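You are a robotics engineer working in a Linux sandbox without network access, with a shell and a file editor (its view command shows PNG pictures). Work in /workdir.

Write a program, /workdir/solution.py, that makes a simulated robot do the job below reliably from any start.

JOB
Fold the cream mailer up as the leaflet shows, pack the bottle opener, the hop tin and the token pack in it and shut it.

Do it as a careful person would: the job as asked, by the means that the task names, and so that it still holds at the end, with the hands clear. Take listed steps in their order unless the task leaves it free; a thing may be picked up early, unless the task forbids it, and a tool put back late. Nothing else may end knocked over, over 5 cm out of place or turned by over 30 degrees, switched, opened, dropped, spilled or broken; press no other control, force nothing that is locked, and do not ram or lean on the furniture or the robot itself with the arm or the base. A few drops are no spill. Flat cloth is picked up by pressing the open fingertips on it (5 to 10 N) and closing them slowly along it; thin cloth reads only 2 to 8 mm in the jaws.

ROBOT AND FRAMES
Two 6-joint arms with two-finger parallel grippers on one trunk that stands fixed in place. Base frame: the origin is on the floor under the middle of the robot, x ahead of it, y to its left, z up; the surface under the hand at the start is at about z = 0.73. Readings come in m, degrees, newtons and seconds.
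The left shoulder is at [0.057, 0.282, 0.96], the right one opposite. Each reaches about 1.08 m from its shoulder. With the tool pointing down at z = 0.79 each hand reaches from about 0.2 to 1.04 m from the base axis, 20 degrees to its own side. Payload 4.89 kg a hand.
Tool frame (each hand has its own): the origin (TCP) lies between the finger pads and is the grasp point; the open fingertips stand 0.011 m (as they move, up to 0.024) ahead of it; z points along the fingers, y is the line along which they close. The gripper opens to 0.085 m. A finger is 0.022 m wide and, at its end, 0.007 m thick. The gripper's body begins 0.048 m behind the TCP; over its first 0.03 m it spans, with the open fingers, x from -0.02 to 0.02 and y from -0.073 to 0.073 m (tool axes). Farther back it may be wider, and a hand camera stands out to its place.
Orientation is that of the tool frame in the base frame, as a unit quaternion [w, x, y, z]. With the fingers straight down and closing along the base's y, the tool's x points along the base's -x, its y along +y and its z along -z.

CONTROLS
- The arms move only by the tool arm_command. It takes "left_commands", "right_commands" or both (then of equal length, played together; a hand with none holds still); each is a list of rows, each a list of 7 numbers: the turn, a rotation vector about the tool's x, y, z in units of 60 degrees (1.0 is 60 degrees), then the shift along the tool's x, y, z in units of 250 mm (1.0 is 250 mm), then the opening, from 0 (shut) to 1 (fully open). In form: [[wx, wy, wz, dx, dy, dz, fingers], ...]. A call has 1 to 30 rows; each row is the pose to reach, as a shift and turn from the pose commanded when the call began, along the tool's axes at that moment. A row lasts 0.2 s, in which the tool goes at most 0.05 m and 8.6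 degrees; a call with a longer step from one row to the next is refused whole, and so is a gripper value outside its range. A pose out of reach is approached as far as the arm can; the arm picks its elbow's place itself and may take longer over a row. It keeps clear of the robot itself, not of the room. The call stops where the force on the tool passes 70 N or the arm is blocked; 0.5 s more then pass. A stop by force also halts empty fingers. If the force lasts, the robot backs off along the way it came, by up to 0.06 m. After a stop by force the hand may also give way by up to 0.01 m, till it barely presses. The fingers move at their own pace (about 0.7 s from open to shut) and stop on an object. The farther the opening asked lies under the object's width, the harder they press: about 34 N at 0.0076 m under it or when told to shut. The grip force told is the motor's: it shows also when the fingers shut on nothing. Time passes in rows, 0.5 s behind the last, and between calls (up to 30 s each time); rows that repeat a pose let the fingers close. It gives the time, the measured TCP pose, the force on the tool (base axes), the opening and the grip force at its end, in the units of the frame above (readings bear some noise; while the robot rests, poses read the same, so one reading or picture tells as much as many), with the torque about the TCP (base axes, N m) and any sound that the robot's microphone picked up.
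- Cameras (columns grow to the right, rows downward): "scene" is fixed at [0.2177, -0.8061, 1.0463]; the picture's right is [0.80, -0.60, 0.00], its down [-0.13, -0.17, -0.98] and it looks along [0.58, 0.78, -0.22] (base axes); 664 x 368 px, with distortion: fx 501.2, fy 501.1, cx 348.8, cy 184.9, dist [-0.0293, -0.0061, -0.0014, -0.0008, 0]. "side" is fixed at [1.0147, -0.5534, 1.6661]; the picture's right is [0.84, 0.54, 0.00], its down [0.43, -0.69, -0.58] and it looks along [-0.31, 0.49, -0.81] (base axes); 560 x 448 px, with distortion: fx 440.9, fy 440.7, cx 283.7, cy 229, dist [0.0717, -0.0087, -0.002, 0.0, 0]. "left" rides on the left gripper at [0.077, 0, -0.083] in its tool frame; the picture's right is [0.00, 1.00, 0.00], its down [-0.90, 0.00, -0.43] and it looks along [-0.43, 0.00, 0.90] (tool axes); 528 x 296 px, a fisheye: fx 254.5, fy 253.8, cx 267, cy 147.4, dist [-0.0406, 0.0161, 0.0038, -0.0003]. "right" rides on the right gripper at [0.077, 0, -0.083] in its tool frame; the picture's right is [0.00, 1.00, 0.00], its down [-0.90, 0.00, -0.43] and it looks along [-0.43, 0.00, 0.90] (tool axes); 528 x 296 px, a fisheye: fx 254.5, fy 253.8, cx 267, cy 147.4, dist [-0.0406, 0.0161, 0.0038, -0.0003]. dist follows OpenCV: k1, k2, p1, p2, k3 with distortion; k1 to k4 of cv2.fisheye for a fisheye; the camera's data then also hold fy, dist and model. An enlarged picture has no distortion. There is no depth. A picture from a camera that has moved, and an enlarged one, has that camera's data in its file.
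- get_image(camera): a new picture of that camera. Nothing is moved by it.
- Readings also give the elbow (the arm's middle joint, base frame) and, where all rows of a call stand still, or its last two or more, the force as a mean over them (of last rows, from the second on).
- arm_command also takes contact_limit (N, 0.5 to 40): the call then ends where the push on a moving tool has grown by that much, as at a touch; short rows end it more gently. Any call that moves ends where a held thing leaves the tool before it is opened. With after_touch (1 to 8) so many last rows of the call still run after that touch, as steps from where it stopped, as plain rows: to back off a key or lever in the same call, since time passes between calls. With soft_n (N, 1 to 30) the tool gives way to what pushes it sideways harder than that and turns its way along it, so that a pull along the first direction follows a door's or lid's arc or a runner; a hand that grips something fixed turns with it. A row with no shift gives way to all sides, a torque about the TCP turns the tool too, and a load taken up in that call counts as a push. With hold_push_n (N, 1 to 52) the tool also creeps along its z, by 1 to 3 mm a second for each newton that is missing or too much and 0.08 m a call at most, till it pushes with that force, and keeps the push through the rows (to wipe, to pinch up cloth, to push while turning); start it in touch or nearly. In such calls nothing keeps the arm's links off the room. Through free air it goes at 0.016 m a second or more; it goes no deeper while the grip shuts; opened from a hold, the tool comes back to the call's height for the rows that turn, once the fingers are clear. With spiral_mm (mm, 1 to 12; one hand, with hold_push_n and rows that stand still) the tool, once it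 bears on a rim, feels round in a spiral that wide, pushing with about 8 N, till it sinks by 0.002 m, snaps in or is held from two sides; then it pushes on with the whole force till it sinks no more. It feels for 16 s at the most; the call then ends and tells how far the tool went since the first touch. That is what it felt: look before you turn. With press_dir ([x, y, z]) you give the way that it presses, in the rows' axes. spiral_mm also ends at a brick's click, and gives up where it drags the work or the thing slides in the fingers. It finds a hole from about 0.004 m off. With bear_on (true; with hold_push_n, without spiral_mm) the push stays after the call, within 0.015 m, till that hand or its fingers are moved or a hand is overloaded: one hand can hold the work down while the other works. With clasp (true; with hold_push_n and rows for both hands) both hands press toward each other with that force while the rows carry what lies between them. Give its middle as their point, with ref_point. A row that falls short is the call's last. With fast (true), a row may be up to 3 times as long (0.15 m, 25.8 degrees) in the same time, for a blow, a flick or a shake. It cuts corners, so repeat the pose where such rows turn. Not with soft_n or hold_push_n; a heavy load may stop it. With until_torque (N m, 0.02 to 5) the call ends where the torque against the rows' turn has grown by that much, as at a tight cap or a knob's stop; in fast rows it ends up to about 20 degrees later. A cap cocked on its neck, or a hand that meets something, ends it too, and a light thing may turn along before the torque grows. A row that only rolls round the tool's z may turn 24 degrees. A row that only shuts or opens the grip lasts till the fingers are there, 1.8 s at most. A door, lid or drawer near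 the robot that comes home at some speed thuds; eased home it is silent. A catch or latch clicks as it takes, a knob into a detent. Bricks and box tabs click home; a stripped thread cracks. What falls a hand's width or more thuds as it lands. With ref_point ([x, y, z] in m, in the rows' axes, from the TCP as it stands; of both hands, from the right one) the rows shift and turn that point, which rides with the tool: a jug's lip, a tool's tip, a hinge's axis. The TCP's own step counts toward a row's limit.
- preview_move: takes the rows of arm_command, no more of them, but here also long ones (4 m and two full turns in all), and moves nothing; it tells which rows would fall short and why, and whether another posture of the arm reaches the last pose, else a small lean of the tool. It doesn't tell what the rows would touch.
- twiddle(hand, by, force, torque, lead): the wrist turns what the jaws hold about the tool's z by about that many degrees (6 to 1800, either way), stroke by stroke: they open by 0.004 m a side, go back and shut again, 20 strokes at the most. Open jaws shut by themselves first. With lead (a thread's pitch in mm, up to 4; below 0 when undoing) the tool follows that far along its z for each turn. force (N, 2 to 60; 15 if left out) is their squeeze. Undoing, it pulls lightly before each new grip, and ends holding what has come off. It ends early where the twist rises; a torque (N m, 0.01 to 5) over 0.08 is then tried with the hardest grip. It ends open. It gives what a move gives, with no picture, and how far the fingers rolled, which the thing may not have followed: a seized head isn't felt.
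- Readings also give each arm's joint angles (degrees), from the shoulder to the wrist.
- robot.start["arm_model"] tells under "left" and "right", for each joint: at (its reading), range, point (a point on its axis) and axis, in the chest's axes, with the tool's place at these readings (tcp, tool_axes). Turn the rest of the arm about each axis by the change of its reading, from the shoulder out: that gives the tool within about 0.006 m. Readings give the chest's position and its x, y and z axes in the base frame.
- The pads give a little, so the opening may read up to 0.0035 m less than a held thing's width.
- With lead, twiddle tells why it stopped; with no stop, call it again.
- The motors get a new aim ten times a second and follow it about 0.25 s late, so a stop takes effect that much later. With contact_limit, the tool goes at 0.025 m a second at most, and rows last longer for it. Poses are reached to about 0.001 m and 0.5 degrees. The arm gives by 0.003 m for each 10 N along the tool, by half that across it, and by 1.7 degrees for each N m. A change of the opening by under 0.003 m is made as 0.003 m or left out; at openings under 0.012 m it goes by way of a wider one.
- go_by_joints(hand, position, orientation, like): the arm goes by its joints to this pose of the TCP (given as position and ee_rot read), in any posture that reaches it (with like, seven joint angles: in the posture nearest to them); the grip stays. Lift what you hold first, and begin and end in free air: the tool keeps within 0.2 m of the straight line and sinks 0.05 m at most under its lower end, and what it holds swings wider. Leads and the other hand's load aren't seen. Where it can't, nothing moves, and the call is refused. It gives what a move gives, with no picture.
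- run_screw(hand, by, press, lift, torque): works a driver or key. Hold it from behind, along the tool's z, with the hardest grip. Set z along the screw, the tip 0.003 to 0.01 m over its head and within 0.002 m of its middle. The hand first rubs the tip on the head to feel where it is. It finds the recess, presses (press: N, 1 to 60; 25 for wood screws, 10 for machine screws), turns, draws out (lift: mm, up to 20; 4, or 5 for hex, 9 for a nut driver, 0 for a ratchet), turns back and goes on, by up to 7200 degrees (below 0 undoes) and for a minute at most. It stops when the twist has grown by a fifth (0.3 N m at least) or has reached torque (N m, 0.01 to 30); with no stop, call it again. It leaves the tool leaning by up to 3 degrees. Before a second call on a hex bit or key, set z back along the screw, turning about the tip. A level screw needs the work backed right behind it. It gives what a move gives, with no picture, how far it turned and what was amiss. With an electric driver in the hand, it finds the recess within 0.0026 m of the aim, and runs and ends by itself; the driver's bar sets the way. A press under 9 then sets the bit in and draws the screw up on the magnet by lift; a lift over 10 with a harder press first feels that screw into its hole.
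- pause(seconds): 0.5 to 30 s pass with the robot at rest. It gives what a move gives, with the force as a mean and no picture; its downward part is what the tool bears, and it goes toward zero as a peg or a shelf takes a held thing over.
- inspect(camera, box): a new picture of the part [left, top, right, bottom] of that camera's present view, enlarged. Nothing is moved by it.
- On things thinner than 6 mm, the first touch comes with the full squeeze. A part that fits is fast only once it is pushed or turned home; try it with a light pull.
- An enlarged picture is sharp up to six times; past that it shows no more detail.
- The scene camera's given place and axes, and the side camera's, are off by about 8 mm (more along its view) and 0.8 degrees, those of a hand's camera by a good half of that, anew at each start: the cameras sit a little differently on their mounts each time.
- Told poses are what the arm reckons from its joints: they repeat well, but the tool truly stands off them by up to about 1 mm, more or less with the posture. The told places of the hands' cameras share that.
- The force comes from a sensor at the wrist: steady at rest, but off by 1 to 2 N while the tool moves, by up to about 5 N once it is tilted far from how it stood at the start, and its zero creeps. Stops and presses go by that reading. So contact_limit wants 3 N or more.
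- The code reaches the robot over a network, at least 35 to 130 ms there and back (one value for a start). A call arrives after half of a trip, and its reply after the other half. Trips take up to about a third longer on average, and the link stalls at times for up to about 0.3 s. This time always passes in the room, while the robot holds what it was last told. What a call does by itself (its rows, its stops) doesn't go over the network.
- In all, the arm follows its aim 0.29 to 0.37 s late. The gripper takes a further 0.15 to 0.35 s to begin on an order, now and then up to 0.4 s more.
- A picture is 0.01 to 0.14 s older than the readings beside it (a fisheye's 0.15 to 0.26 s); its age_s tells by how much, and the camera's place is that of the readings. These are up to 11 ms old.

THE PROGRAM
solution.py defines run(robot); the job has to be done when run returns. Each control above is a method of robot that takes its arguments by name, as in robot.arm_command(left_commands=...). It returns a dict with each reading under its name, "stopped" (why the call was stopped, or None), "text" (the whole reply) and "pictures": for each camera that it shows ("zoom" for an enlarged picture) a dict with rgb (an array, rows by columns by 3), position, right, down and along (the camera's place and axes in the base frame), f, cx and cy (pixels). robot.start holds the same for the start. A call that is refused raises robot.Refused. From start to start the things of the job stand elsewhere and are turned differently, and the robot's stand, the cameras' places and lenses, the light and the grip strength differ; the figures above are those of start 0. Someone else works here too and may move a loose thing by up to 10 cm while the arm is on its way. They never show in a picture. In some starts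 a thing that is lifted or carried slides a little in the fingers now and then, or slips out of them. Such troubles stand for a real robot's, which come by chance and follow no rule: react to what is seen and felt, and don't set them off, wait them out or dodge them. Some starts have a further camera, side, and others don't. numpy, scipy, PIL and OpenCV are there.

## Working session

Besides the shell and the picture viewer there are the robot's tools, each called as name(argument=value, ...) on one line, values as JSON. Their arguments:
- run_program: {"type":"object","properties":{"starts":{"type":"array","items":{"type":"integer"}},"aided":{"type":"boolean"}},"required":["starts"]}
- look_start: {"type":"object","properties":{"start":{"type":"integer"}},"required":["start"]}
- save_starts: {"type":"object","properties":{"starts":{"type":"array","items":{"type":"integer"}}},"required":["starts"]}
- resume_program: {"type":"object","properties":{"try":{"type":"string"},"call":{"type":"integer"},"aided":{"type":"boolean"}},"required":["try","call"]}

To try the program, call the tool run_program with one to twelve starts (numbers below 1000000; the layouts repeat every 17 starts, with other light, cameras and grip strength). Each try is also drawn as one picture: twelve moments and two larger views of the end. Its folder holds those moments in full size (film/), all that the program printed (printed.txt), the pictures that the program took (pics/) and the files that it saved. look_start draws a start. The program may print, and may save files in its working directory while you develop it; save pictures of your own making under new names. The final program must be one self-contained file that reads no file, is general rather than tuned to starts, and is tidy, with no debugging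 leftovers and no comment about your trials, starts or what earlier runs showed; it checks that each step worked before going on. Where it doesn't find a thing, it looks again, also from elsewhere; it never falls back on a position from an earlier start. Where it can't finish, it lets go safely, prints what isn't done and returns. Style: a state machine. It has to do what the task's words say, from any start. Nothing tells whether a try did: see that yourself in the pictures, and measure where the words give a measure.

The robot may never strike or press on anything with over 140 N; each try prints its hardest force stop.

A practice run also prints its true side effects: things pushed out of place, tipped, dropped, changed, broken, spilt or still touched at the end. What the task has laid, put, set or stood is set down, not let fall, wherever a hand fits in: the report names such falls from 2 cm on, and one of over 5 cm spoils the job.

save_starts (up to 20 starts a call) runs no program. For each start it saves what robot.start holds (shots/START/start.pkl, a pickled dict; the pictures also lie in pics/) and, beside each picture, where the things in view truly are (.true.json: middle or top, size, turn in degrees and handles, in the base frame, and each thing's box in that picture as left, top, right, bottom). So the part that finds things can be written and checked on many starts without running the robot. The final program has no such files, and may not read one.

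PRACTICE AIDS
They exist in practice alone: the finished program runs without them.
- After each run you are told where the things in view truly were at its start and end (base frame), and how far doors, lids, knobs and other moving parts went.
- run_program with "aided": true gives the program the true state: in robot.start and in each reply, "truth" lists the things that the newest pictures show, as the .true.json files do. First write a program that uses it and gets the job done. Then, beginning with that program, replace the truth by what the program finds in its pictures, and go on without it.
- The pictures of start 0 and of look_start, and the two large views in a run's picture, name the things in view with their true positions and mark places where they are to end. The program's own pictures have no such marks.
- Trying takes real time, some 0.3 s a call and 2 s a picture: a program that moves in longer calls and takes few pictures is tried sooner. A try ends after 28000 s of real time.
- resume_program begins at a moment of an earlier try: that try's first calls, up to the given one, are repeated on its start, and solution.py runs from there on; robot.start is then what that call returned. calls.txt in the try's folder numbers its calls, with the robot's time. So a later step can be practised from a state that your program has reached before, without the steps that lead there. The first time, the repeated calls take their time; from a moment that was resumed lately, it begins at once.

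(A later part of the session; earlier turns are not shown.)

View /workdir/m.png

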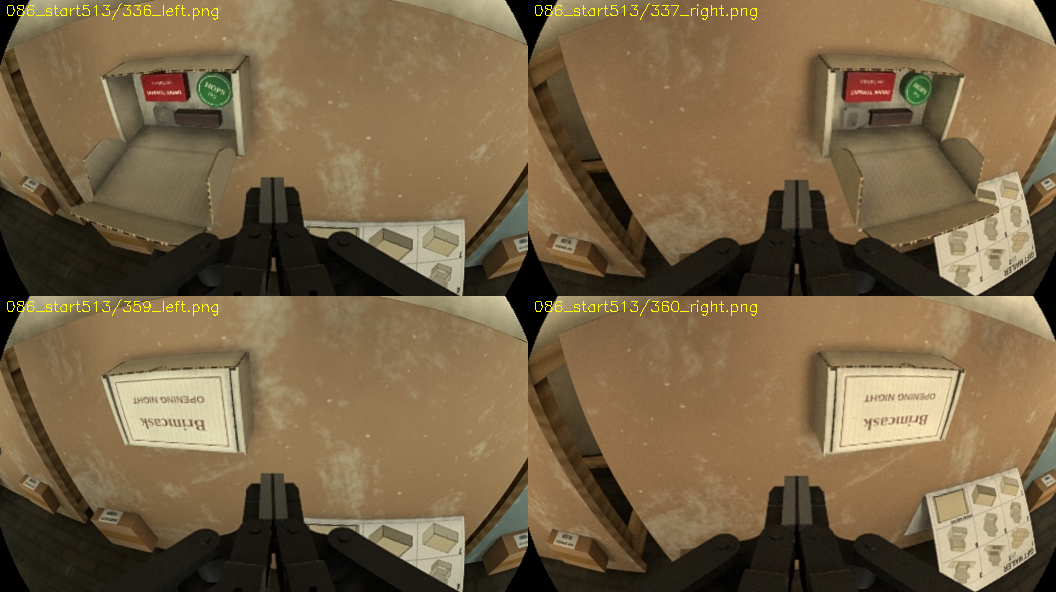

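run_program(starts=[520,521,522,523,525,527,529,531,533,535,541,543])

```text
start 520: the program ran to its end; ended at 565 s after 290 calls; force stops 0; side effects: none; picture: runs/087_start520/film.png
truly, at the start (base frame, m): cream mailer middle [0.541, 0.013, 0.731], turned -143.0 degrees; bottle opener middle [0.64, 0.315, 0.739], turned 101.0 degrees; cream mailer inside top [0.544, 0.01, 0.733], turned -143.0 degrees; hop tin middle [0.412, 0.289, 0.739], turned 101.0 degrees; token pack middle [0.595, -0.328, 0.739], turned 28.0 degrees; cream mailer right lid wing middle [0.562, -0.205, 0.731], turned to 0.0 degrees (shut 90.0, open 0.0); cream mailer right back ear middle [0.496, -0.137, 0.731], turned to 0.0 degrees (shut 90.0, open 0.0); cream mailer lid middle [0.653, -0.134, 0.731], turned to -0.0 degrees (shut 90.0, open 0.0); cream mailer tuck flap middle [0.706, -0.204, 0.731], turned to -0.0 degrees (shut 90.0, open 0.0); cream mailer back wall middle [0.598, -0.061, 0.731], turned to -0.0 degrees (shut 90.0, open 0.0); cream mailer right outer wall middle [0.434, -0.069, 0.731], turned to 0.0 degrees (shut 90.0, open 0.0); leaflet middle [0.887, 0.227, 0.863], turned -91.0 degrees; cream mailer right wall top middle [0.406, -0.09, 0.731], turned to 0.0 degrees (shut 90.0, open 0.0); cream mailer right inner wall middle [0.379, -0.111, 0.731], turned to 0.0 degrees (shut 90.0, open 0.0); cream mailer left lid wing middle [0.746, -0.065, 0.731], turned to 0.0 degrees (shut 90.0, open 0.0); cream mailer left front ear middle [0.587, 0.163, 0.731], turned to -0.0 degrees (shut 90.0, open 0.0)
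truly, at the end (base frame, m): cream mailer middle [0.555, -0.062, 0.731], turned -89.0 degrees; bottle opener middle [0.593, -0.059, 0.742], turned -90.0 degrees; cream mailer inside top [0.559, -0.062, 0.733], turned -89.0 degrees; hop tin middle [0.539, -0.002, 0.742], turned 101.0 degrees; token pack middle [0.538, -0.089, 0.742], turned 91.0 degrees; cream mailer left wall top middle [0.553, 0.039, 0.795], turned to 88.0 degrees (shut 90.0, open 0.0); cream mailer right wall top middle [0.557, -0.162, 0.795], turned to 90.3 degrees (shut 90.0, open 0.0); cream mailer right front ear middle [0.522, -0.162, 0.762], turned to 89.5 degrees (shut 90.0, open 0.0); cream mailer left front ear middle [0.519, 0.038, 0.762], turned to 89.5 degrees (shut 90.0, open 0.0); cream mailer left lid wing middle [0.554, 0.03, 0.769], turned to 91.7 degrees (shut 90.0, open 0.0); cream mailer right lid wing middle [0.557, -0.153, 0.769], turned to 91.0 degrees (shut 90.0, open 0.0); cream mailer left outer wall middle [0.553, 0.042, 0.763], turned to 89.6 degrees (shut 90.0, open 0.0); cream mailer right outer wall middle [0.557, -0.165, 0.763], turned to 89.6 degrees (shut 90.0, open 0.0); cream mailer left inner wall middle [0.553, 0.035, 0.764], turned to 91.4 degrees (shut 90.0, open 0.0); cream mailer right inner wall middle [0.557, -0.158, 0.763], turned to 89.1 degrees (shut 90.0, open 0.0); cream mailer left back ear middle [0.587, 0.039, 0.761], turned to 89.6 degrees (shut 90.0, open 0.0)
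truly, parts that move: cream mailer right lid wing turns from 90 (shut) to 0 (open) degrees: 0 at the start, 0 to 160.4 on the way, 91 at the end; cream mailer right back ear turns from 90 (shut) to 0 (open) degrees: 0 at the start, -50.2 to 144.6 on the way, 89.5 at the end; cream mailer lid turns from 90 (shut) to 0 (open) degrees: -0 at the start, -5.2 to 91.1 on the way, 91.1 at the end; cream mailer tuck flap turns from 90 (shut) to 0 (open) degrees: -0 at the start, -0 to 116.2 on the way, 88.5 at the end; cream mailer back wall turns from 90 (shut) to 0 (open) degrees: -0 at the start, -0.4 to 153.6 on the way, 91.1 at the end; cream mailer right outer wall turns from 90 (shut) to 0 (open) degrees: 0 at the start, 0 to 90.4 on the way, 89.6 at the end; cream mailer right wall top turns from 90 (shut) to 0 (open) degrees: 0 at the start, 0 to 99.5 on the way, 90.3 at the end; cream mailer right inner wall turns from 90 (shut) to 0 (open) degrees: 0 at the start, 0 to 109.8 on the way, 89.1 at the end
The mailer is folded, packed and shut.

start 521: the program ran to its end; ended at 625 s after 302 calls; force stops 0; side effects: none; picture: runs/087_start521/film.png
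truly, at the start (base frame, m): cream mailer middle [0.746, -0.174, 0.731], turned 16.0 degrees; bottle opener middle [0.715, 0.293, 0.739], turned 65.0 degrees; cream mailer inside top [0.745, -0.17, 0.733], turned 16.0 degrees; hop tin middle [0.54, 0.29, 0.739], turned 137.0 degrees; token pack middle [0.814, -0.467, 0.739], turned -158.0 degrees; cream mailer left front ear middle [0.65, -0.298, 0.731], turned to -0.0 degrees (shut 90.0, open 0.0); cream mailer left outer wall middle [0.617, -0.212, 0.731], turned to 0.0 degrees (shut 90.0, open 0.0); cream mailer left wall top middle [0.583, -0.222, 0.731], turned to 0.0 degrees (shut 90.0, open 0.0); cream mailer left inner wall middle [0.55, -0.232, 0.731], turned to 0.0 degrees (shut 90.0, open 0.0); cream mailer tuck flap middle [0.669, 0.087, 0.731], turned to -0.0 degrees (shut 90.0, open 0.0); cream mailer front wall middle [0.772, -0.263, 0.731], turned to 0.0 degrees (shut 90.0, open 0.0); cream mailer left back ear middle [0.598, -0.122, 0.731], turned to 0.0 degrees (shut 90.0, open 0.0); cream mailer back wall middle [0.72, -0.084, 0.731], turned to -0.0 degrees (shut 90.0, open 0.0); cream mailer right lid wing middle [0.804, 0.037, 0.731], turned to 0.0 degrees (shut 90.0, open 0.0); cream mailer lid middle [0.694, 0.003, 0.731], turned to -0.0 degrees (shut 90.0, open 0.0); leaflet middle [1.042, 0.34, 0.863], turned -88.0 degrees
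truly, at the end (base frame, m): cream mailer middle [0.614, 0.003, 0.731], turned -91.0 degrees; bottle opener middle [0.652, 0.003, 0.742], turned -90.0 degrees; cream mailer inside top [0.618, 0.003, 0.733], turned -91.0 degrees; hop tin middle [0.596, 0.063, 0.742], turned 135.0 degrees; token pack middle [0.595, -0.024, 0.742], turned -91.0 degrees; cream mailer right wall top middle [0.612, -0.098, 0.795], turned to 85.3 degrees (shut 90.0, open 0.0); cream mailer left wall top middle [0.615, 0.103, 0.795], turned to 88.5 degrees (shut 90.0, open 0.0); cream mailer right front ear middle [0.578, -0.097, 0.762], turned to 89.5 degrees (shut 90.0, open 0.0); cream mailer left front ear middle [0.581, 0.103, 0.762], turned to 89.5 degrees (shut 90.0, open 0.0); cream mailer right lid wing middle [0.613, -0.088, 0.769], turned to 92.7 degrees (shut 90.0, open 0.0); cream mailer left lid wing middle [0.615, 0.094, 0.769], turned to 90.8 degrees (shut 90.0, open 0.0); cream mailer right outer wall middle [0.612, -0.101, 0.763], turned to 89.6 degrees (shut 90.0, open 0.0); cream mailer right inner wall middle [0.612, -0.094, 0.764], turned to 94.0 degrees (shut 90.0, open 0.0); cream mailer left outer wall middle [0.615, 0.106, 0.763], turned to 89.6 degrees (shut 90.0, open 0.0); cream mailer left inner wall middle [0.615, 0.099, 0.764], turned to 90.9 degrees (shut 90.0, open 0.0); cream mailer right back ear middle [0.646, -0.098, 0.761], turned to 89.6 degrees (shut 90.0, open 0.0)
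truly, parts that move: cream mailer left front ear turns from 90 (shut) to 0 (open) degrees: -0 at the start, -9.4 to 144.3 on the way, 89.5 at the end; cream mailer left outer wall turns from 90 (shut) to 0 (open) degrees: 0 at the start, 0 to 90.4 on the way, 89.6 at the end; cream mailer left wall top turns from 90 (shut) to 0 (open) degrees: 0 at the start, -0.8 to 99.3 on the way, 88.5 at the end; cream mailer left inner wall turns from 90 (shut) to 0 (open) degrees: 0 at the start, 0 to 101 on the way, 90.9 at the end; cream mailer tuck flap turns from 90 (shut) to 0 (open) degrees: -0 at the start, -0 to 116.9 on the way, 88.6 at the end; cream mailer front wall turns from 90 (shut) to 0 (open) degrees: 0 at the start, 0 to 139.4 on the way, 89.2 at the end; cream mailer left back ear turns from 90 (shut) to 0 (open) degrees: 0 at the start, -45.6 to 147.2 on the way, 89.5 at the end; cream mailer back wall turns from 90 (shut) to 0 (open) degrees: -0 at the start, -0.4 to 152.4 on the way, 91.1 at the end
The mailer is folded, packed and shut.

start 522: the program ran to its end; ended at 581 s after 302 calls; force stops 0; side effects: none; picture: runs/087_start522/film.png
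truly, at the start (base frame, m): cream mailer middle [0.582, -0.063, 0.731], turned 134.0 degrees; bottle opener middle [0.621, 0.235, 0.739], turned 9.0 degrees; cream mailer inside top [0.579, -0.066, 0.733], turned 134.0 degrees; hop tin middle [0.436, 0.278, 0.739], turned 13.0 degrees; token pack middle [0.678, -0.348, 0.739], turned -145.0 degrees; cream mailer right front ear middle [0.561, 0.092, 0.731], turned to -0.0 degrees (shut 90.0, open 0.0); cream mailer left back ear middle [0.603, -0.219, 0.731], turned to 0.0 degrees (shut 90.0, open 0.0); cream mailer left wall top middle [0.699, -0.186, 0.731], turned to 0.0 degrees (shut 90.0, open 0.0); cream mailer left outer wall middle [0.675, -0.161, 0.731], turned to 0.0 degrees (shut 90.0, open 0.0); cream mailer left inner wall middle [0.723, -0.211, 0.731], turned to 0.0 degrees (shut 90.0, open 0.0); cream mailer left lid wing middle [0.527, -0.274, 0.731], turned to 0.0 degrees (shut 90.0, open 0.0); cream mailer right inner wall middle [0.442, 0.085, 0.731], turned to 0.0 degrees (shut 90.0, open 0.0); cream mailer back wall middle [0.515, -0.127, 0.731], turned to -0.0 degrees (shut 90.0, open 0.0); cream mailer right wall top middle [0.465, 0.06, 0.731], turned to 0.0 degrees (shut 90.0, open 0.0); cream mailer left front ear middle [0.736, -0.092, 0.731], turned to -0.0 degrees (shut 90.0, open 0.0); leaflet middle [0.944, 0.282, 0.863], turned -97.0 degrees
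truly, at the end (base frame, m): cream mailer middle [0.552, -0.071, 0.731], turned -89.0 degrees; bottle opener middle [0.588, -0.071, 0.742], turned -89.0 degrees; cream mailer inside top [0.556, -0.071, 0.733], turned -89.0 degrees; hop tin middle [0.535, -0.012, 0.742], turned 11.0 degrees; token pack middle [0.532, -0.099, 0.742], turned -89.0 degrees; cream mailer left wall top middle [0.55, 0.029, 0.795], turned to 85.7 degrees (shut 90.0, open 0.0); cream mailer right wall top middle [0.554, -0.172, 0.794], turned to 91.4 degrees (shut 90.0, open 0.0); cream mailer right front ear middle [0.519, -0.172, 0.762], turned to 89.5 degrees (shut 90.0, open 0.0); cream mailer left front ear middle [0.515, 0.028, 0.762], turned to 89.5 degrees (shut 90.0, open 0.0); cream mailer left lid wing middle [0.55, 0.02, 0.769], turned to 91.1 degrees (shut 90.0, open 0.0); cream mailer right lid wing middle [0.554, -0.163, 0.769], turned to 91.1 degrees (shut 90.0, open 0.0); cream mailer left outer wall middle [0.55, 0.032, 0.763], turned to 89.6 degrees (shut 90.0, open 0.0); cream mailer right outer wall middle [0.554, -0.175, 0.763], turned to 89.6 degrees (shut 90.0, open 0.0); cream mailer left inner wall middle [0.55, 0.025, 0.764], turned to 93.7 degrees (shut 90.0, open 0.0); cream mailer right inner wall middle [0.554, -0.168, 0.763], turned to 88.0 degrees (shut 90.0, open 0.0); cream mailer left back ear middle [0.583, 0.029, 0.761], turned to 89.6 degrees (shut 90.0, open 0.0)
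truly, parts that move: cream mailer right front ear turns from 90 (shut) to 0 (open) degrees: -0 at the start, -17.1 to 145.6 on the way, 89.5 at the end; cream mailer left back ear turns from 90 (shut) to 0 (open) degrees: 0 at the start, -51.5 to 145 on the way, 89.6 at the end; cream mailer left wall top turns from 90 (shut) to 0 (open) degrees: 0 at the start, -0.6 to 99.1 on the way, 85.7 at the end; cream mailer left outer wall turns from 90 (shut) to 0 (open) degrees: 0 at the start, -0.1 to 90.4 on the way, 89.6 at the end; cream mailer left inner wall turns from 90 (shut) to 0 (open) degrees: 0 at the start, 0 to 107.5 on the way, 93.7 at the end; cream mailer left lid wing turns from 90 (shut) to 0 (open) degrees: 0 at the start, 0 to 161.2 on the way, 91.1 at the end; cream mailer right inner wall turns from 90 (shut) to 0 (open) degrees: 0 at the start, 0 to 108 on the way, 88 at the end; cream mailer back wall turns from 90 (shut) to 0 (open) degrees: -0 at the start, -0.2 to 153.9 on the way, 91.1 at the end
The mailer is folded, packed and shut.

start 523: the program ran to its end; ended at 569 s after 285 calls; force stops 0; side effects: none; picture: runs/087_start523/film.png
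truly, at the start (base frame, m): cream mailer middle [0.636, -0.07, 0.731], turned -73.0 degrees; bottle opener middle [0.554, 0.347, 0.739], turned 25.0 degrees; cream mailer inside top [0.64, -0.069, 0.733], turned -73.0 degrees; hop tin middle [0.781, 0.19, 0.739], turned -6.0 degrees; token pack middle [0.689, -0.385, 0.739], turned -135.0 degrees; cream mailer right inner wall middle [0.694, -0.266, 0.731], turned to 0.0 degrees (shut 90.0, open 0.0); cream mailer right wall top middle [0.685, -0.233, 0.731], turned to 0.0 degrees (shut 90.0, open 0.0); cream mailer left inner wall middle [0.578, 0.126, 0.731], turned to 0.0 degrees (shut 90.0, open 0.0); cream mailer right outer wall middle [0.675, -0.199, 0.731], turned to 0.0 degrees (shut 90.0, open 0.0); cream mailer left wall top middle [0.588, 0.093, 0.731], turned to 0.0 degrees (shut 90.0, open 0.0); cream mailer right front ear middle [0.585, -0.218, 0.731], turned to -0.0 degrees (shut 90.0, open 0.0); cream mailer left outer wall middle [0.598, 0.059, 0.731], turned to 0.0 degrees (shut 90.0, open 0.0); cream mailer right back ear middle [0.76, -0.166, 0.731], turned to 0.0 degrees (shut 90.0, open 0.0); cream mailer left front ear middle [0.512, 0.026, 0.731], turned to -0.0 degrees (shut 90.0, open 0.0); cream mailer left back ear middle [0.688, 0.078, 0.731], turned to 0.0 degrees (shut 90.0, open 0.0); cream mailer right lid wing middle [0.847, -0.128, 0.731], turned to 0.0 degrees (shut 90.0, open 0.0)
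truly, at the end (base frame, m): cream mailer middle [0.572, 0.002, 0.731], turned -91.0 degrees; bottle opener middle [0.611, 0.001, 0.742], turned -92.0 degrees; cream mailer inside top [0.576, 0.002, 0.733], turned -91.0 degrees; hop tin middle [0.556, 0.06, 0.742], turned -9.0 degrees; token pack middle [0.553, -0.026, 0.742], turned -91.0 degrees; cream mailer left wall top middle [0.574, 0.102, 0.795], turned to 88.8 degrees (shut 90.0, open 0.0); cream mailer right wall top middle [0.57, -0.098, 0.795], turned to 87.3 degrees (shut 90.0, open 0.0); cream mailer left front ear middle [0.54, 0.103, 0.762], turned to 89.5 degrees (shut 90.0, open 0.0); cream mailer left lid wing middle [0.574, 0.093, 0.769], turned to 94.0 degrees (shut 90.0, open 0.0); cream mailer right lid wing middle [0.57, -0.088, 0.769], turned to 93.4 degrees (shut 90.0, open 0.0); cream mailer left outer wall middle [0.574, 0.106, 0.763], turned to 89.6 degrees (shut 90.0, open 0.0); cream mailer right outer wall middle [0.57, -0.101, 0.763], turned to 89.6 degrees (shut 90.0, open 0.0); cream mailer left inner wall middle [0.574, 0.099, 0.764], turned to 90.5 degrees (shut 90.0, open 0.0); cream mailer right inner wall middle [0.57, -0.094, 0.764], turned to 92.0 degrees (shut 90.0, open 0.0); cream mailer right back ear middle [0.603, -0.099, 0.761], turned to 89.6 degrees (shut 90.0, open 0.0); cream mailer left back ear middle [0.607, 0.102, 0.761], turned to 89.6 degrees (shut 90.0, open 0.0)
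truly, parts that move: cream mailer right inner wall turns from 90 (shut) to 0 (open) degrees: 0 at the start, -0.1 to 108.6 on the way, 92 at the end; cream mailer right wall top turns from 90 (shut) to 0 (open) degrees: 0 at the start, 0 to 99.7 on the way, 87.3 at the end; cream mailer left inner wall turns from 90 (shut) to 0 (open) degrees: 0 at the start, 0 to 109.1 on the way, 90.5 at the end; cream mailer right outer wall turns from 90 (shut) to 0 (open) degrees: 0 at the start, 0 to 90.4 on the way, 89.6 at the end; cream mailer left wall top turns from 90 (shut) to 0 (open) degrees: 0 at the start, 0 to 99.6 on the way, 88.8 at the end; cream mailer right front ear turns from 90 (shut) to 0 (open) degrees: -0 at the start, -12.3 to 144 on the way, 89.5 at the end; cream mailer left outer wall turns from 90 (shut) to 0 (open) degrees: 0 at the start, -0.1 to 90.4 on the way, 89.6 at the end; cream mailer right back ear turns from 90 (shut) to 0 (open) degrees: 0 at the start, -49.1 to 138.9 on the way, 89.6 at the end
The mailer is folded, packed and shut.

start 525: the program ran to its end; ended at 529 s after 260 calls; force stops 0; side effects: none; picture: runs/087_start525/film.png
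truly, at the start (base frame, m): cream mailer middle [0.585, -0.022, 0.731], turned -99.0 degrees; bottle opener middle [0.768, 0.25, 0.739], turned 153.0 degrees; cream mailer inside top [0.589, -0.023, 0.733], turned -99.0 degrees; hop tin middle [0.787, 0.351, 0.739], turned -169.0 degrees; token pack middle [0.737, -0.346, 0.739], turned 63.0 degrees; cream mailer right inner wall middle [0.552, -0.224, 0.731], turned to 0.0 degrees (shut 90.0, open 0.0); cream mailer right wall top middle [0.557, -0.19, 0.731], turned to 0.0 degrees (shut 90.0, open 0.0); cream mailer right outer wall middle [0.563, -0.156, 0.731], turned to 0.0 degrees (shut 90.0, open 0.0); cream mailer left inner wall middle [0.619, 0.179, 0.731], turned to 0.0 degrees (shut 90.0, open 0.0); cream mailer right back ear middle [0.655, -0.163, 0.731], turned to 0.0 degrees (shut 90.0, open 0.0); cream mailer left wall top middle [0.613, 0.145, 0.731], turned to 0.0 degrees (shut 90.0, open 0.0); leaflet middle [0.988, 0.235, 0.863], turned -78.0 degrees; cream mailer right front ear middle [0.474, -0.133, 0.731], turned to -0.0 degrees (shut 90.0, open 0.0); cream mailer left back ear middle [0.696, 0.088, 0.731], turned to 0.0 degrees (shut 90.0, open 0.0); cream mailer left outer wall middle [0.607, 0.111, 0.731], turned to 0.0 degrees (shut 90.0, open 0.0); cream mailer right lid wing middle [0.749, -0.167, 0.731], turned to 0.0 degrees (shut 90.0, open 0.0)
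truly, at the end (base frame, m): cream mailer middle [0.565, 0.001, 0.731], turned -90.0 degrees; bottle opener middle [0.604, 0.0, 0.742], turned -90.0 degrees; cream mailer inside top [0.569, 0.001, 0.733], turned -90.0 degrees; hop tin middle [0.545, 0.058, 0.742], turned -170.0 degrees; token pack middle [0.548, -0.026, 0.742], turned 91.0 degrees; cream mailer left wall top middle [0.564, 0.101, 0.795], turned to 89.5 degrees (shut 90.0, open 0.0); cream mailer right wall top middle [0.566, -0.1, 0.794], turned to 92.7 degrees (shut 90.0, open 0.0); cream mailer left front ear middle [0.53, 0.1, 0.762], turned to 89.5 degrees (shut 90.0, open 0.0); cream mailer right front ear middle [0.531, -0.1, 0.762], turned to 89.5 degrees (shut 90.0, open 0.0); cream mailer left lid wing middle [0.564, 0.092, 0.769], turned to 92.4 degrees (shut 90.0, open 0.0); cream mailer left outer wall middle [0.564, 0.104, 0.763], turned to 89.6 degrees (shut 90.0, open 0.0); cream mailer right lid wing middle [0.566, -0.091, 0.769], turned to 91.5 degrees (shut 90.0, open 0.0); cream mailer left inner wall middle [0.564, 0.097, 0.764], turned to 89.9 degrees (shut 90.0, open 0.0); cream mailer right outer wall middle [0.566, -0.103, 0.763], turned to 89.6 degrees (shut 90.0, open 0.0); cream mailer right inner wall middle [0.566, -0.096, 0.763], turned to 86.6 degrees (shut 90.0, open 0.0); cream mailer left back ear middle [0.597, 0.101, 0.761], turned to 89.6 degrees (shut 90.0, open 0.0)
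truly, parts that move: cream mailer right inner wall turns from 90 (shut) to 0 (open) degrees: 0 at the start, 0 to 108.5 on the way, 86.6 at the end; cream mailer right wall top turns from 90 (shut) to 0 (open) degrees: 0 at the start, 0 to 99.5 on the way, 92.7 at the end; cream mailer right outer wall turns from 90 (shut) to 0 (open) degrees: 0 at the start, 0 to 90.4 on the way, 89.6 at the end; cream mailer left inner wall turns from 90 (shut) to 0 (open) degrees: 0 at the start, 0 to 107.8 on the way, 89.9 at the end; cream mailer right back ear turns from 90 (shut) to 0 (open) degrees: 0 at the start, -55.2 to 138 on the way, 89.5 at the end; cream mailer left wall top turns from 90 (shut) to 0 (open) degrees: 0 at the start, -0.3 to 99.5 on the way, 89.5 at the end; cream mailer right front ear turns from 90 (shut) to 0 (open) degrees: -0 at the start, -10 to 147.5 on the way, 89.5 at the end; cream mailer left back ear turns from 90 (shut) to 0 (open) degrees: 0 at the start, -55.2 to 149.5 on the way, 89.6 at the end
The mailer is folded, packed and shut.

start 527: the program ran to its end; ended at 591 s after 312 calls; force stops 0; side effects: none; picture: runs/087_start527/film.png
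truly, at the start (base frame, m): cream mailer middle [0.806, -0.091, 0.731], turned 43.0 degrees; bottle opener middle [0.862, 0.229, 0.739], turned -94.0 degrees; cream mailer inside top [0.803, -0.088, 0.733], turned 43.0 degrees; hop tin middle [0.66, 0.359, 0.739], turned -175.0 degrees; token pack middle [0.735, -0.421, 0.739], turned 179.0 degrees; cream mailer left inner wall middle [0.656, -0.229, 0.731], turned to 0.0 degrees (shut 90.0, open 0.0); cream mailer left wall top middle [0.681, -0.206, 0.731], turned to 0.0 degrees (shut 90.0, open 0.0); cream mailer left outer wall middle [0.707, -0.183, 0.731], turned to 0.0 degrees (shut 90.0, open 0.0); cream mailer left back ear middle [0.65, -0.11, 0.731], turned to 0.0 degrees (shut 90.0, open 0.0); cream mailer tuck flap middle [0.622, 0.109, 0.731], turned to -0.0 degrees (shut 90.0, open 0.0); cream mailer left front ear middle [0.774, -0.245, 0.731], turned to -0.0 degrees (shut 90.0, open 0.0); cream mailer left lid wing middle [0.596, -0.033, 0.731], turned to 0.0 degrees (shut 90.0, open 0.0); cream mailer lid middle [0.681, 0.045, 0.731], turned to -0.0 degrees (shut 90.0, open 0.0); cream mailer right lid wing middle [0.766, 0.123, 0.731], turned to 0.0 degrees (shut 90.0, open 0.0); cream mailer back wall middle [0.743, -0.023, 0.731], turned to -0.0 degrees (shut 90.0, open 0.0); cream mailer front wall middle [0.869, -0.16, 0.731], turned to 0.0 degrees (shut 90.0, open 0.0)
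truly, at the end (base frame, m): cream mailer middle [0.614, -0.091, 0.731], turned -89.0 degrees; bottle opener middle [0.651, -0.09, 0.742], turned -89.0 degrees; cream mailer inside top [0.618, -0.091, 0.733], turned -89.0 degrees; hop tin middle [0.593, -0.033, 0.742], turned -170.0 degrees; token pack middle [0.596, -0.121, 0.742], turned 90.0 degrees; cream mailer left wall top middle [0.612, 0.009, 0.795], turned to 86.1 degrees (shut 90.0, open 0.0); cream mailer right wall top middle [0.615, -0.192, 0.795], turned to 84.8 degrees (shut 90.0, open 0.0); cream mailer left front ear middle [0.578, 0.008, 0.762], turned to 89.5 degrees (shut 90.0, open 0.0); cream mailer right front ear middle [0.58, -0.192, 0.762], turned to 89.5 degrees (shut 90.0, open 0.0); cream mailer left lid wing middle [0.612, 0.0, 0.769], turned to 91.3 degrees (shut 90.0, open 0.0); cream mailer right lid wing middle [0.615, -0.183, 0.769], turned to 91.0 degrees (shut 90.0, open 0.0); cream mailer left outer wall middle [0.612, 0.012, 0.763], turned to 89.6 degrees (shut 90.0, open 0.0); cream mailer right outer wall middle [0.615, -0.195, 0.763], turned to 89.6 degrees (shut 90.0, open 0.0); cream mailer left inner wall middle [0.612, 0.005, 0.764], turned to 93.2 degrees (shut 90.0, open 0.0); cream mailer right inner wall middle [0.615, -0.188, 0.764], turned to 94.6 degrees (shut 90.0, open 0.0); cream mailer left back ear middle [0.646, 0.009, 0.761], turned to 89.6 degrees (shut 90.0, open 0.0)
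truly, parts that move: cream mailer left inner wall turns from 90 (shut) to 0 (open) degrees: 0 at the start, -0.1 to 109.2 on the way, 93.2 at the end; cream mailer left wall top turns from 90 (shut) to 0 (open) degrees: 0 at the start, -0.3 to 97.6 on the way, 86.1 at the end; cream mailer left outer wall turns from 90 (shut) to 0 (open) degrees: 0 at the start, -0.1 to 90.4 on the way, 89.6 at the end; cream mailer left back ear turns from 90 (shut) to 0 (open) degrees: 0 at the start, -41.2 to 144.9 on the way, 89.6 at the end; cream mailer tuck flap turns from 90 (shut) to 0 (open) degrees: -0 at the start, -0 to 116.1 on the way, 88.8 at the end; cream mailer left front ear turns from 90 (shut) to 0 (open) degrees: -0 at the start, -12.1 to 147.2 on the way, 89.5 at the end; cream mailer left lid wing turns from 90 (shut) to 0 (open) degrees: 0 at the start, 0 to 161.4 on the way, 91.3 at the end; cream mailer lid turns from 90 (shut) to 0 (open) degrees: -0 at the start, -5 to 90.8 on the way, 90.8 at the end
The mailer is folded, packed and shut.

start 529: the program ran to its end; ended at 614 s after 313 calls; force stops 0; side effects: none; picture: runs/087_start529/film.png
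truly, at the start (base frame, m): cream mailer middle [0.74, 0.153, 0.731], turned 63.0 degrees; bottle opener middle [0.65, 0.462, 0.739], turned -67.0 degrees; cream mailer inside top [0.736, 0.155, 0.733], turned 63.0 degrees; hop tin middle [0.837, 0.443, 0.739], turned -170.0 degrees; token pack middle [0.97, -0.199, 0.739], turned -109.0 degrees; cream mailer left inner wall middle [0.649, -0.03, 0.731], turned to 0.0 degrees (shut 90.0, open 0.0); cream mailer left wall top middle [0.664, 0.001, 0.731], turned to 0.0 degrees (shut 90.0, open 0.0); cream mailer left back ear middle [0.601, 0.08, 0.731], turned to 0.0 degrees (shut 90.0, open 0.0); cream mailer left outer wall middle [0.68, 0.032, 0.731], turned to 0.0 degrees (shut 90.0, open 0.0); cream mailer right lid wing middle [0.626, 0.339, 0.731], turned to 0.0 degrees (shut 90.0, open 0.0); cream mailer tuck flap middle [0.496, 0.275, 0.731], turned to -0.0 degrees (shut 90.0, open 0.0); cream mailer left lid wing middle [0.523, 0.133, 0.731], turned to 0.0 degrees (shut 90.0, open 0.0); cream mailer left front ear middle [0.765, -0.002, 0.731], turned to -0.0 degrees (shut 90.0, open 0.0); cream mailer lid middle [0.575, 0.235, 0.731], turned to -0.0 degrees (shut 90.0, open 0.0); cream mailer right back ear middle [0.715, 0.308, 0.731], turned to 0.0 degrees (shut 90.0, open 0.0); cream mailer back wall middle [0.657, 0.195, 0.731], turned to -0.0 degrees (shut 90.0, open 0.0)
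truly, at the end (base frame, m): cream mailer middle [0.64, -0.014, 0.731], turned -90.0 degrees; bottle opener middle [0.677, -0.014, 0.742], turned -91.0 degrees; cream mailer inside top [0.644, -0.014, 0.733], turned -90.0 degrees; hop tin middle [0.622, 0.045, 0.742], turned -170.0 degrees; token pack middle [0.621, -0.041, 0.742], turned -90.0 degrees; cream mailer left wall top middle [0.639, 0.086, 0.794], turned to 92.8 degrees (shut 90.0, open 0.0); cream mailer right wall top middle [0.64, -0.114, 0.794], turned to 91.8 degrees (shut 90.0, open 0.0); cream mailer left front ear middle [0.605, 0.086, 0.762], turned to 89.5 degrees (shut 90.0, open 0.0); cream mailer right front ear middle [0.606, -0.114, 0.762], turned to 89.5 degrees (shut 90.0, open 0.0); cream mailer left lid wing middle [0.64, 0.077, 0.769], turned to 91.8 degrees (shut 90.0, open 0.0); cream mailer right lid wing middle [0.64, -0.105, 0.769], turned to 93.1 degrees (shut 90.0, open 0.0); cream mailer left outer wall middle [0.639, 0.09, 0.763], turned to 89.6 degrees (shut 90.0, open 0.0); cream mailer right outer wall middle [0.64, -0.118, 0.763], turned to 89.6 degrees (shut 90.0, open 0.0); cream mailer left inner wall middle [0.639, 0.082, 0.763], turned to 86.5 degrees (shut 90.0, open 0.0); cream mailer right inner wall middle [0.64, -0.11, 0.763], turned to 87.5 degrees (shut 90.0, open 0.0); cream mailer left back ear middle [0.673, 0.086, 0.761], turned to 89.6 degrees (shut 90.0, open 0.0)
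truly, parts that move: cream mailer left inner wall turns from 90 (shut) to 0 (open) degrees: 0 at the start, 0 to 100.4 on the way, 86.5 at the end; cream mailer left wall top turns from 90 (shut) to 0 (open) degrees: 0 at the start, -0.8 to 98.8 on the way, 92.8 at the end; cream mailer left back ear turns from 90 (shut) to 0 (open) degrees: 0 at the start, -41.5 to 145.8 on the way, 89.6 at the end; cream mailer left outer wall turns from 90 (shut) to 0 (open) degrees: 0 at the start, 0 to 90.4 on the way, 89.6 at the end; cream mailer right lid wing turns from 90 (shut) to 0 (open) degrees: 0 at the start, 0 to 164.9 on the way, 93.1 at the end; cream mailer tuck flap turns from 90 (shut) to 0 (open) degrees: -0 at the start, -0 to 116.2 on the way, 88.5 at the end; cream mailer left lid wing turns from 90 (shut) to 0 (open) degrees: 0 at the start, 0 to 161.5 on the way, 91.8 at the end; cream mailer left front ear turns from 90 (shut) to 0 (open) degrees: -0 at the start, -10.6 to 143.3 on the way, 89.5 at the end
The mailer is folded, packed and shut.

start 531: the program ran to its end; ended at 668 s after 323 calls; force stops 0; side effects: none; picture: runs/087_start531/film.png
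truly, at the start (base frame, m): cream mailer middle [0.79, 0.267, 0.731], turned 152.0 degrees; bottle opener middle [0.807, 0.57, 0.739], turned -4.0 degrees; cream mailer inside top [0.788, 0.263, 0.733], turned 152.0 degrees; hop tin middle [0.845, 0.477, 0.739], turned 173.0 degrees; token pack middle [0.887, -0.203, 0.739], turned 37.0 degrees; cream mailer tuck flap middle [0.664, 0.025, 0.731], turned to -0.0 degrees (shut 90.0, open 0.0); cream mailer right lid wing middle [0.601, 0.156, 0.731], turned to 0.0 degrees (shut 90.0, open 0.0); cream mailer lid middle [0.704, 0.103, 0.731], turned to -0.0 degrees (shut 90.0, open 0.0); cream mailer right inner wall middle [0.609, 0.361, 0.731], turned to 0.0 degrees (shut 90.0, open 0.0); cream mailer right wall top middle [0.639, 0.345, 0.731], turned to 0.0 degrees (shut 90.0, open 0.0); cream mailer left lid wing middle [0.806, 0.049, 0.731], turned to 0.0 degrees (shut 90.0, open 0.0); cream mailer right back ear middle [0.634, 0.244, 0.731], turned to 0.0 degrees (shut 90.0, open 0.0); cream mailer back wall middle [0.746, 0.184, 0.731], turned to -0.0 degrees (shut 90.0, open 0.0); cream mailer right outer wall middle [0.67, 0.329, 0.731], turned to 0.0 degrees (shut 90.0, open 0.0); cream mailer right front ear middle [0.719, 0.407, 0.731], turned to -0.0 degrees (shut 90.0, open 0.0); cream mailer left back ear middle [0.86, 0.126, 0.731], turned to 0.0 degrees (shut 90.0, open 0.0)
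truly, at the end (base frame, m): cream mailer middle [0.646, 0.009, 0.731], turned -91.0 degrees; bottle opener middle [0.685, 0.011, 0.742], turned -91.0 degrees; cream mailer inside top [0.65, 0.009, 0.733], turned -91.0 degrees; hop tin middle [0.628, 0.07, 0.742], turned 171.0 degrees; token pack middle [0.628, -0.017, 0.742], turned 89.0 degrees; cream mailer right wall top middle [0.644, -0.092, 0.795], turned to 89.4 degrees (shut 90.0, open 0.0); cream mailer left wall top middle [0.648, 0.109, 0.795], turned to 84.0 degrees (shut 90.0, open 0.0); cream mailer right front ear middle [0.609, -0.091, 0.762], turned to 89.5 degrees (shut 90.0, open 0.0); cream mailer left front ear middle [0.613, 0.109, 0.762], turned to 89.5 degrees (shut 90.0, open 0.0); cream mailer right lid wing middle [0.644, -0.083, 0.769], turned to 92.0 degrees (shut 90.0, open 0.0); cream mailer left lid wing middle [0.648, 0.1, 0.769], turned to 90.5 degrees (shut 90.0, open 0.0); cream mailer right outer wall middle [0.644, -0.095, 0.763], turned to 89.6 degrees (shut 90.0, open 0.0); cream mailer left outer wall middle [0.648, 0.112, 0.763], turned to 89.6 degrees (shut 90.0, open 0.0); cream mailer right inner wall middle [0.644, -0.088, 0.764], turned to 89.9 degrees (shut 90.0, open 0.0); cream mailer left inner wall middle [0.648, 0.105, 0.764], turned to 95.3 degrees (shut 90.0, open 0.0); cream mailer right back ear middle [0.677, -0.092, 0.761], turned to 89.6 degrees (shut 90.0, open 0.0)
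truly, parts that move: cream mailer tuck flap turns from 90 (shut) to 0 (open) degrees: -0 at the start, -0 to 116.8 on the way, 88.5 at the end; cream mailer right lid wing turns from 90 (shut) to 0 (open) degrees: 0 at the start, 0 to 162.1 on the way, 92 at the end; cream mailer lid turns from 90 (shut) to 0 (open) degrees: -0 at the start, -5.8 to 91.1 on the way, 91.1 at the end; cream mailer right inner wall turns from 90 (shut) to 0 (open) degrees: 0 at the start, 0 to 106.9 on the way, 89.9 at the end; cream mailer right wall top turns from 90 (shut) to 0 (open) degrees: 0 at the start, 0 to 99.3 on the way, 89.4 at the end; cream mailer left lid wing turns from 90 (shut) to 0 (open) degrees: 0 at the start, 0 to 159.8 on the way, 90.5 at the end; cream mailer right back ear turns from 90 (shut) to 0 (open) degrees: 0 at the start, -42.1 to 142.3 on the way, 89.6 at the end; cream mailer back wall turns from 90 (shut) to 0 (open) degrees: -0 at the start, -3.4 to 151.5 on the way, 91.1 at the end
The mailer is folded, packed and shut.

start 533: the program ran to its end; ended at 628 s after 321 calls; force stops 0; side effects: none; picture: runs/087_start533/film.png
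truly, at the start (base frame, m): cream mailer middle [0.656, -0.008, 0.731], turned -102.0 degrees; bottle opener middle [0.634, 0.326, 0.739], turned -9.0 degrees; cream mailer inside top [0.66, -0.009, 0.733], turned -102.0 degrees; hop tin middle [0.783, 0.359, 0.739], turned -113.0 degrees; token pack middle [0.737, -0.275, 0.739], turned -65.0 degrees; cream mailer right inner wall middle [0.612, -0.207, 0.731], turned to 0.0 degrees (shut 90.0, open 0.0); cream mailer right back ear middle [0.718, -0.152, 0.731], turned to 0.0 degrees (shut 90.0, open 0.0); cream mailer right wall top middle [0.619, -0.174, 0.731], turned to 0.0 degrees (shut 90.0, open 0.0); cream mailer right outer wall middle [0.626, -0.14, 0.731], turned to 0.0 degrees (shut 90.0, open 0.0); cream mailer right lid wing middle [0.812, -0.161, 0.731], turned to 0.0 degrees (shut 90.0, open 0.0); cream mailer right front ear middle [0.539, -0.112, 0.731], turned to -0.0 degrees (shut 90.0, open 0.0); cream mailer back wall middle [0.747, -0.028, 0.731], turned to -0.0 degrees (shut 90.0, open 0.0); cream mailer left front ear middle [0.594, 0.136, 0.731], turned to -0.0 degrees (shut 90.0, open 0.0); cream mailer left inner wall middle [0.7, 0.191, 0.731], turned to 0.0 degrees (shut 90.0, open 0.0); cream mailer lid middle [0.836, -0.048, 0.731], turned to -0.0 degrees (shut 90.0, open 0.0); cream mailer left wall top middle [0.692, 0.158, 0.731], turned to 0.0 degrees (shut 90.0, open 0.0)
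truly, at the end (base frame, m): cream mailer middle [0.563, 0.004, 0.731], turned -91.0 degrees; bottle opener middle [0.601, 0.005, 0.742], turned -90.0 degrees; cream mailer inside top [0.567, 0.004, 0.733], turned -91.0 degrees; hop tin middle [0.547, 0.063, 0.742], turned -117.0 degrees; token pack middle [0.543, -0.022, 0.742], turned -90.0 degrees; cream mailer right wall top middle [0.562, -0.096, 0.794], turned to 91.4 degrees (shut 90.0, open 0.0); cream mailer left wall top middle [0.564, 0.104, 0.795], turned to 89.8 degrees (shut 90.0, open 0.0); cream mailer left front ear middle [0.53, 0.104, 0.762], turned to 89.5 degrees (shut 90.0, open 0.0); cream mailer right front ear middle [0.528, -0.096, 0.762], turned to 89.5 degrees (shut 90.0, open 0.0); cream mailer right lid wing middle [0.562, -0.087, 0.769], turned to 91.5 degrees (shut 90.0, open 0.0); cream mailer left lid wing middle [0.565, 0.095, 0.769], turned to 91.7 degrees (shut 90.0, open 0.0); cream mailer right outer wall middle [0.562, -0.1, 0.763], turned to 89.6 degrees (shut 90.0, open 0.0); cream mailer left outer wall middle [0.564, 0.107, 0.763], turned to 89.6 degrees (shut 90.0, open 0.0); cream mailer right inner wall middle [0.562, -0.092, 0.763], turned to 87.9 degrees (shut 90.0, open 0.0); cream mailer left inner wall middle [0.564, 0.1, 0.764], turned to 89.5 degrees (shut 90.0, open 0.0); cream mailer right back ear middle [0.595, -0.097, 0.761], turned to 89.6 degrees (shut 90.0, open 0.0)
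truly, parts that move: cream mailer right inner wall turns from 90 (shut) to 0 (open) degrees: 0 at the start, 0 to 105.9 on the way, 87.9 at the end; cream mailer right back ear turns from 90 (shut) to 0 (open) degrees: 0 at the start, -48 to 143.4 on the way, 89.6 at the end; cream mailer right wall top turns from 90 (shut) to 0 (open) degrees: 0 at the start, 0 to 99.6 on the way, 91.4 at the end; cream mailer right outer wall turns from 90 (shut) to 0 (open) degrees: 0 at the start, 0 to 90.4 on the way, 89.6 at the end; cream mailer right lid wing turns from 90 (shut) to 0 (open) degrees: 0 at the start, 0 to 161.2 on the way, 91.5 at the end; cream mailer right front ear turns from 90 (shut) to 0 (open) degrees: -0 at the start, -13.2 to 143.2 on the way, 89.5 at the end; cream mailer back wall turns from 90 (shut) to 0 (open) degrees: -0 at the start, -0.4 to 153 on the way, 91.1 at the end; cream mailer left front ear turns from 90 (shut) to 0 (open) degrees: -0 at the start, -13.2 to 145.2 on the way, 89.5 at the end
clear_away ['bottle opener']: stopped in row 4 (left hand): the held thing left the tool; the commanded pose is now the measured one
clear_away ['bottle opener']: the jaws missed it
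The mailer is folded, packed and shut.

start 535: the program ran to its end; ended at 674 s after 360 calls; force stops 0; side effects: none; picture: runs/087_start535/film.png
truly, at the start (base frame, m): cream mailer middle [0.601, -0.025, 0.731], turned 60.0 degrees; bottle opener middle [0.572, 0.263, 0.739], turned -106.0 degrees; cream mailer inside top [0.597, -0.023, 0.733], turned 60.0 degrees; hop tin middle [0.681, 0.286, 0.739], turned -61.0 degrees; token pack middle [0.482, -0.484, 0.739], turned -88.0 degrees; cream mailer left front ear middle [0.615, -0.182, 0.731], turned to -0.0 degrees (shut 90.0, open 0.0); cream mailer left inner wall middle [0.497, -0.201, 0.731], turned to 0.0 degrees (shut 90.0, open 0.0); cream mailer left wall top middle [0.515, -0.172, 0.731], turned to 0.0 degrees (shut 90.0, open 0.0); cream mailer left outer wall middle [0.532, -0.142, 0.731], turned to 0.0 degrees (shut 90.0, open 0.0); cream mailer right lid wing middle [0.499, 0.168, 0.731], turned to 0.0 degrees (shut 90.0, open 0.0); cream mailer right back ear middle [0.586, 0.131, 0.731], turned to 0.0 degrees (shut 90.0, open 0.0); cream mailer right inner wall middle [0.704, 0.151, 0.731], turned to 0.0 degrees (shut 90.0, open 0.0); cream mailer right wall top middle [0.687, 0.121, 0.731], turned to 0.0 degrees (shut 90.0, open 0.0); cream mailer front wall middle [0.681, -0.072, 0.731], turned to 0.0 degrees (shut 90.0, open 0.0); cream mailer right outer wall middle [0.669, 0.091, 0.731], turned to 0.0 degrees (shut 90.0, open 0.0); leaflet middle [0.933, 0.311, 0.863], turned -101.0 degrees
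truly, at the end (base frame, m): cream mailer middle [0.556, -0.136, 0.731], turned -90.0 degrees; bottle opener middle [0.594, -0.136, 0.742], turned -90.0 degrees; cream mailer inside top [0.56, -0.136, 0.733], turned -90.0 degrees; hop tin middle [0.54, -0.079, 0.742], turned -61.0 degrees; token pack middle [0.536, -0.163, 0.742], turned -89.0 degrees; cream mailer left wall top middle [0.555, -0.036, 0.795], turned to 85.8 degrees (shut 90.0, open 0.0); cream mailer right wall top middle [0.557, -0.236, 0.794], turned to 90.9 degrees (shut 90.0, open 0.0); cream mailer right front ear middle [0.522, -0.237, 0.762], turned to 89.5 degrees (shut 90.0, open 0.0); cream mailer left front ear middle [0.521, -0.036, 0.762], turned to 89.5 degrees (shut 90.0, open 0.0); cream mailer right lid wing middle [0.557, -0.227, 0.769], turned to 92.1 degrees (shut 90.0, open 0.0); cream mailer left lid wing middle [0.556, -0.045, 0.769], turned to 91.8 degrees (shut 90.0, open 0.0); cream mailer right outer wall middle [0.557, -0.24, 0.763], turned to 89.6 degrees (shut 90.0, open 0.0); cream mailer left outer wall middle [0.555, -0.033, 0.763], turned to 89.6 degrees (shut 90.0, open 0.0); cream mailer left inner wall middle [0.555, -0.04, 0.764], turned to 93.6 degrees (shut 90.0, open 0.0); cream mailer right inner wall middle [0.557, -0.233, 0.763], turned to 88.5 degrees (shut 90.0, open 0.0); cream mailer left back ear middle [0.589, -0.036, 0.761], turned to 89.6 degrees (shut 90.0, open 0.0)
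truly, parts that move: cream mailer left front ear turns from 90 (shut) to 0 (open) degrees: -0 at the start, -13.8 to 145.1 on the way, 89.5 at the end; cream mailer left inner wall turns from 90 (shut) to 0 (open) degrees: 0 at the start, 0 to 108.8 on the way, 93.6 at the end; cream mailer left wall top turns from 90 (shut) to 0 (open) degrees: 0 at the start, -0.4 to 99.4 on the way, 85.8 at the end; cream mailer left outer wall turns from 90 (shut) to 0 (open) degrees: 0 at the start, -0.1 to 90.4 on the way, 89.6 at the end; cream mailer right lid wing turns from 90 (shut) to 0 (open) degrees: 0 at the start, 0 to 161.6 on the way, 92.1 at the end; cream mailer right back ear turns from 90 (shut) to 0 (open) degrees: 0 at the start, -54.6 to 145.3 on the way, 89.5 at the end; cream mailer right inner wall turns from 90 (shut) to 0 (open) degrees: 0 at the start, 0 to 107.6 on the way, 88.5 at the end; cream mailer right wall top turns from 90 (shut) to 0 (open) degrees: 0 at the start, 0 to 99.6 on the way, 90.9 at the end
clear_away ['bottle opener']: stopped in row 5 (left hand): the held thing left the tool; the commanded pose is now the measured one
pack ['bottle opener']: stopped in row 1 (left hand): the held thing left the tool; the commanded pose is now the measured one
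The mailer is folded, packed and shut.

start 541: the program ran to its end; ended at 566 s after 296 calls; force stops 0; side effects: none; picture: runs/087_start541/film.png
truly, at the start (base frame, m): cream mailer middle [0.745, 0.015, 0.731], turned -128.0 degrees; bottle opener middle [0.691, 0.363, 0.739], turned 135.0 degrees; cream mailer inside top [0.748, 0.013, 0.733], turned -128.0 degrees; hop tin middle [0.604, 0.194, 0.739], turned -126.0 degrees; token pack middle [0.815, -0.507, 0.739], turned -147.0 degrees; cream mailer right inner wall middle [0.62, -0.146, 0.731], turned to 0.0 degrees (shut 90.0, open 0.0); cream mailer right wall top middle [0.641, -0.119, 0.731], turned to 0.0 degrees (shut 90.0, open 0.0); cream mailer right outer wall middle [0.663, -0.092, 0.731], turned to 0.0 degrees (shut 90.0, open 0.0); cream mailer right front ear middle [0.595, -0.03, 0.731], turned to -0.0 degrees (shut 90.0, open 0.0); cream mailer left front ear middle [0.75, 0.172, 0.731], turned to -0.0 degrees (shut 90.0, open 0.0); cream mailer right back ear middle [0.74, -0.141, 0.731], turned to 0.0 degrees (shut 90.0, open 0.0); cream mailer left inner wall middle [0.869, 0.177, 0.731], turned to 0.0 degrees (shut 90.0, open 0.0); cream mailer left wall top middle [0.849, 0.15, 0.731], turned to 0.0 degrees (shut 90.0, open 0.0); cream mailer left outer wall middle [0.827, 0.122, 0.731], turned to 0.0 degrees (shut 90.0, open 0.0); cream mailer front wall middle [0.671, 0.072, 0.731], turned to 0.0 degrees (shut 90.0, open 0.0); cream mailer right lid wing middle [0.822, -0.189, 0.731], turned to 0.0 degrees (shut 90.0, open 0.0)
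truly, at the end (base frame, m): cream mailer middle [0.617, -0.062, 0.731], turned -89.0 degrees; bottle opener middle [0.654, -0.059, 0.742], turned -90.0 degrees; cream mailer inside top [0.621, -0.062, 0.733], turned -89.0 degrees; hop tin middle [0.599, -0.002, 0.742], turned -126.0 degrees; token pack middle [0.597, -0.088, 0.742], turned -90.0 degrees; cream mailer left wall top middle [0.616, 0.038, 0.795], turned to 85.4 degrees (shut 90.0, open 0.0); cream mailer right wall top middle [0.618, -0.162, 0.795], turned to 85.7 degrees (shut 90.0, open 0.0); cream mailer left front ear middle [0.581, 0.038, 0.762], turned to 89.5 degrees (shut 90.0, open 0.0); cream mailer right front ear middle [0.584, -0.162, 0.762], turned to 89.5 degrees (shut 90.0, open 0.0); cream mailer left lid wing middle [0.616, 0.03, 0.769], turned to 90.7 degrees (shut 90.0, open 0.0); cream mailer right lid wing middle [0.618, -0.153, 0.769], turned to 91.4 degrees (shut 90.0, open 0.0); cream mailer left outer wall middle [0.616, 0.042, 0.763], turned to 89.6 degrees (shut 90.0, open 0.0); cream mailer left inner wall middle [0.616, 0.035, 0.764], turned to 93.9 degrees (shut 90.0, open 0.0); cream mailer right outer wall middle [0.618, -0.165, 0.763], turned to 89.6 degrees (shut 90.0, open 0.0); cream mailer right inner wall middle [0.618, -0.158, 0.764], turned to 93.7 degrees (shut 90.0, open 0.0); cream mailer left back ear middle [0.649, 0.039, 0.761], turned to 89.6 degrees (shut 90.0, open 0.0)
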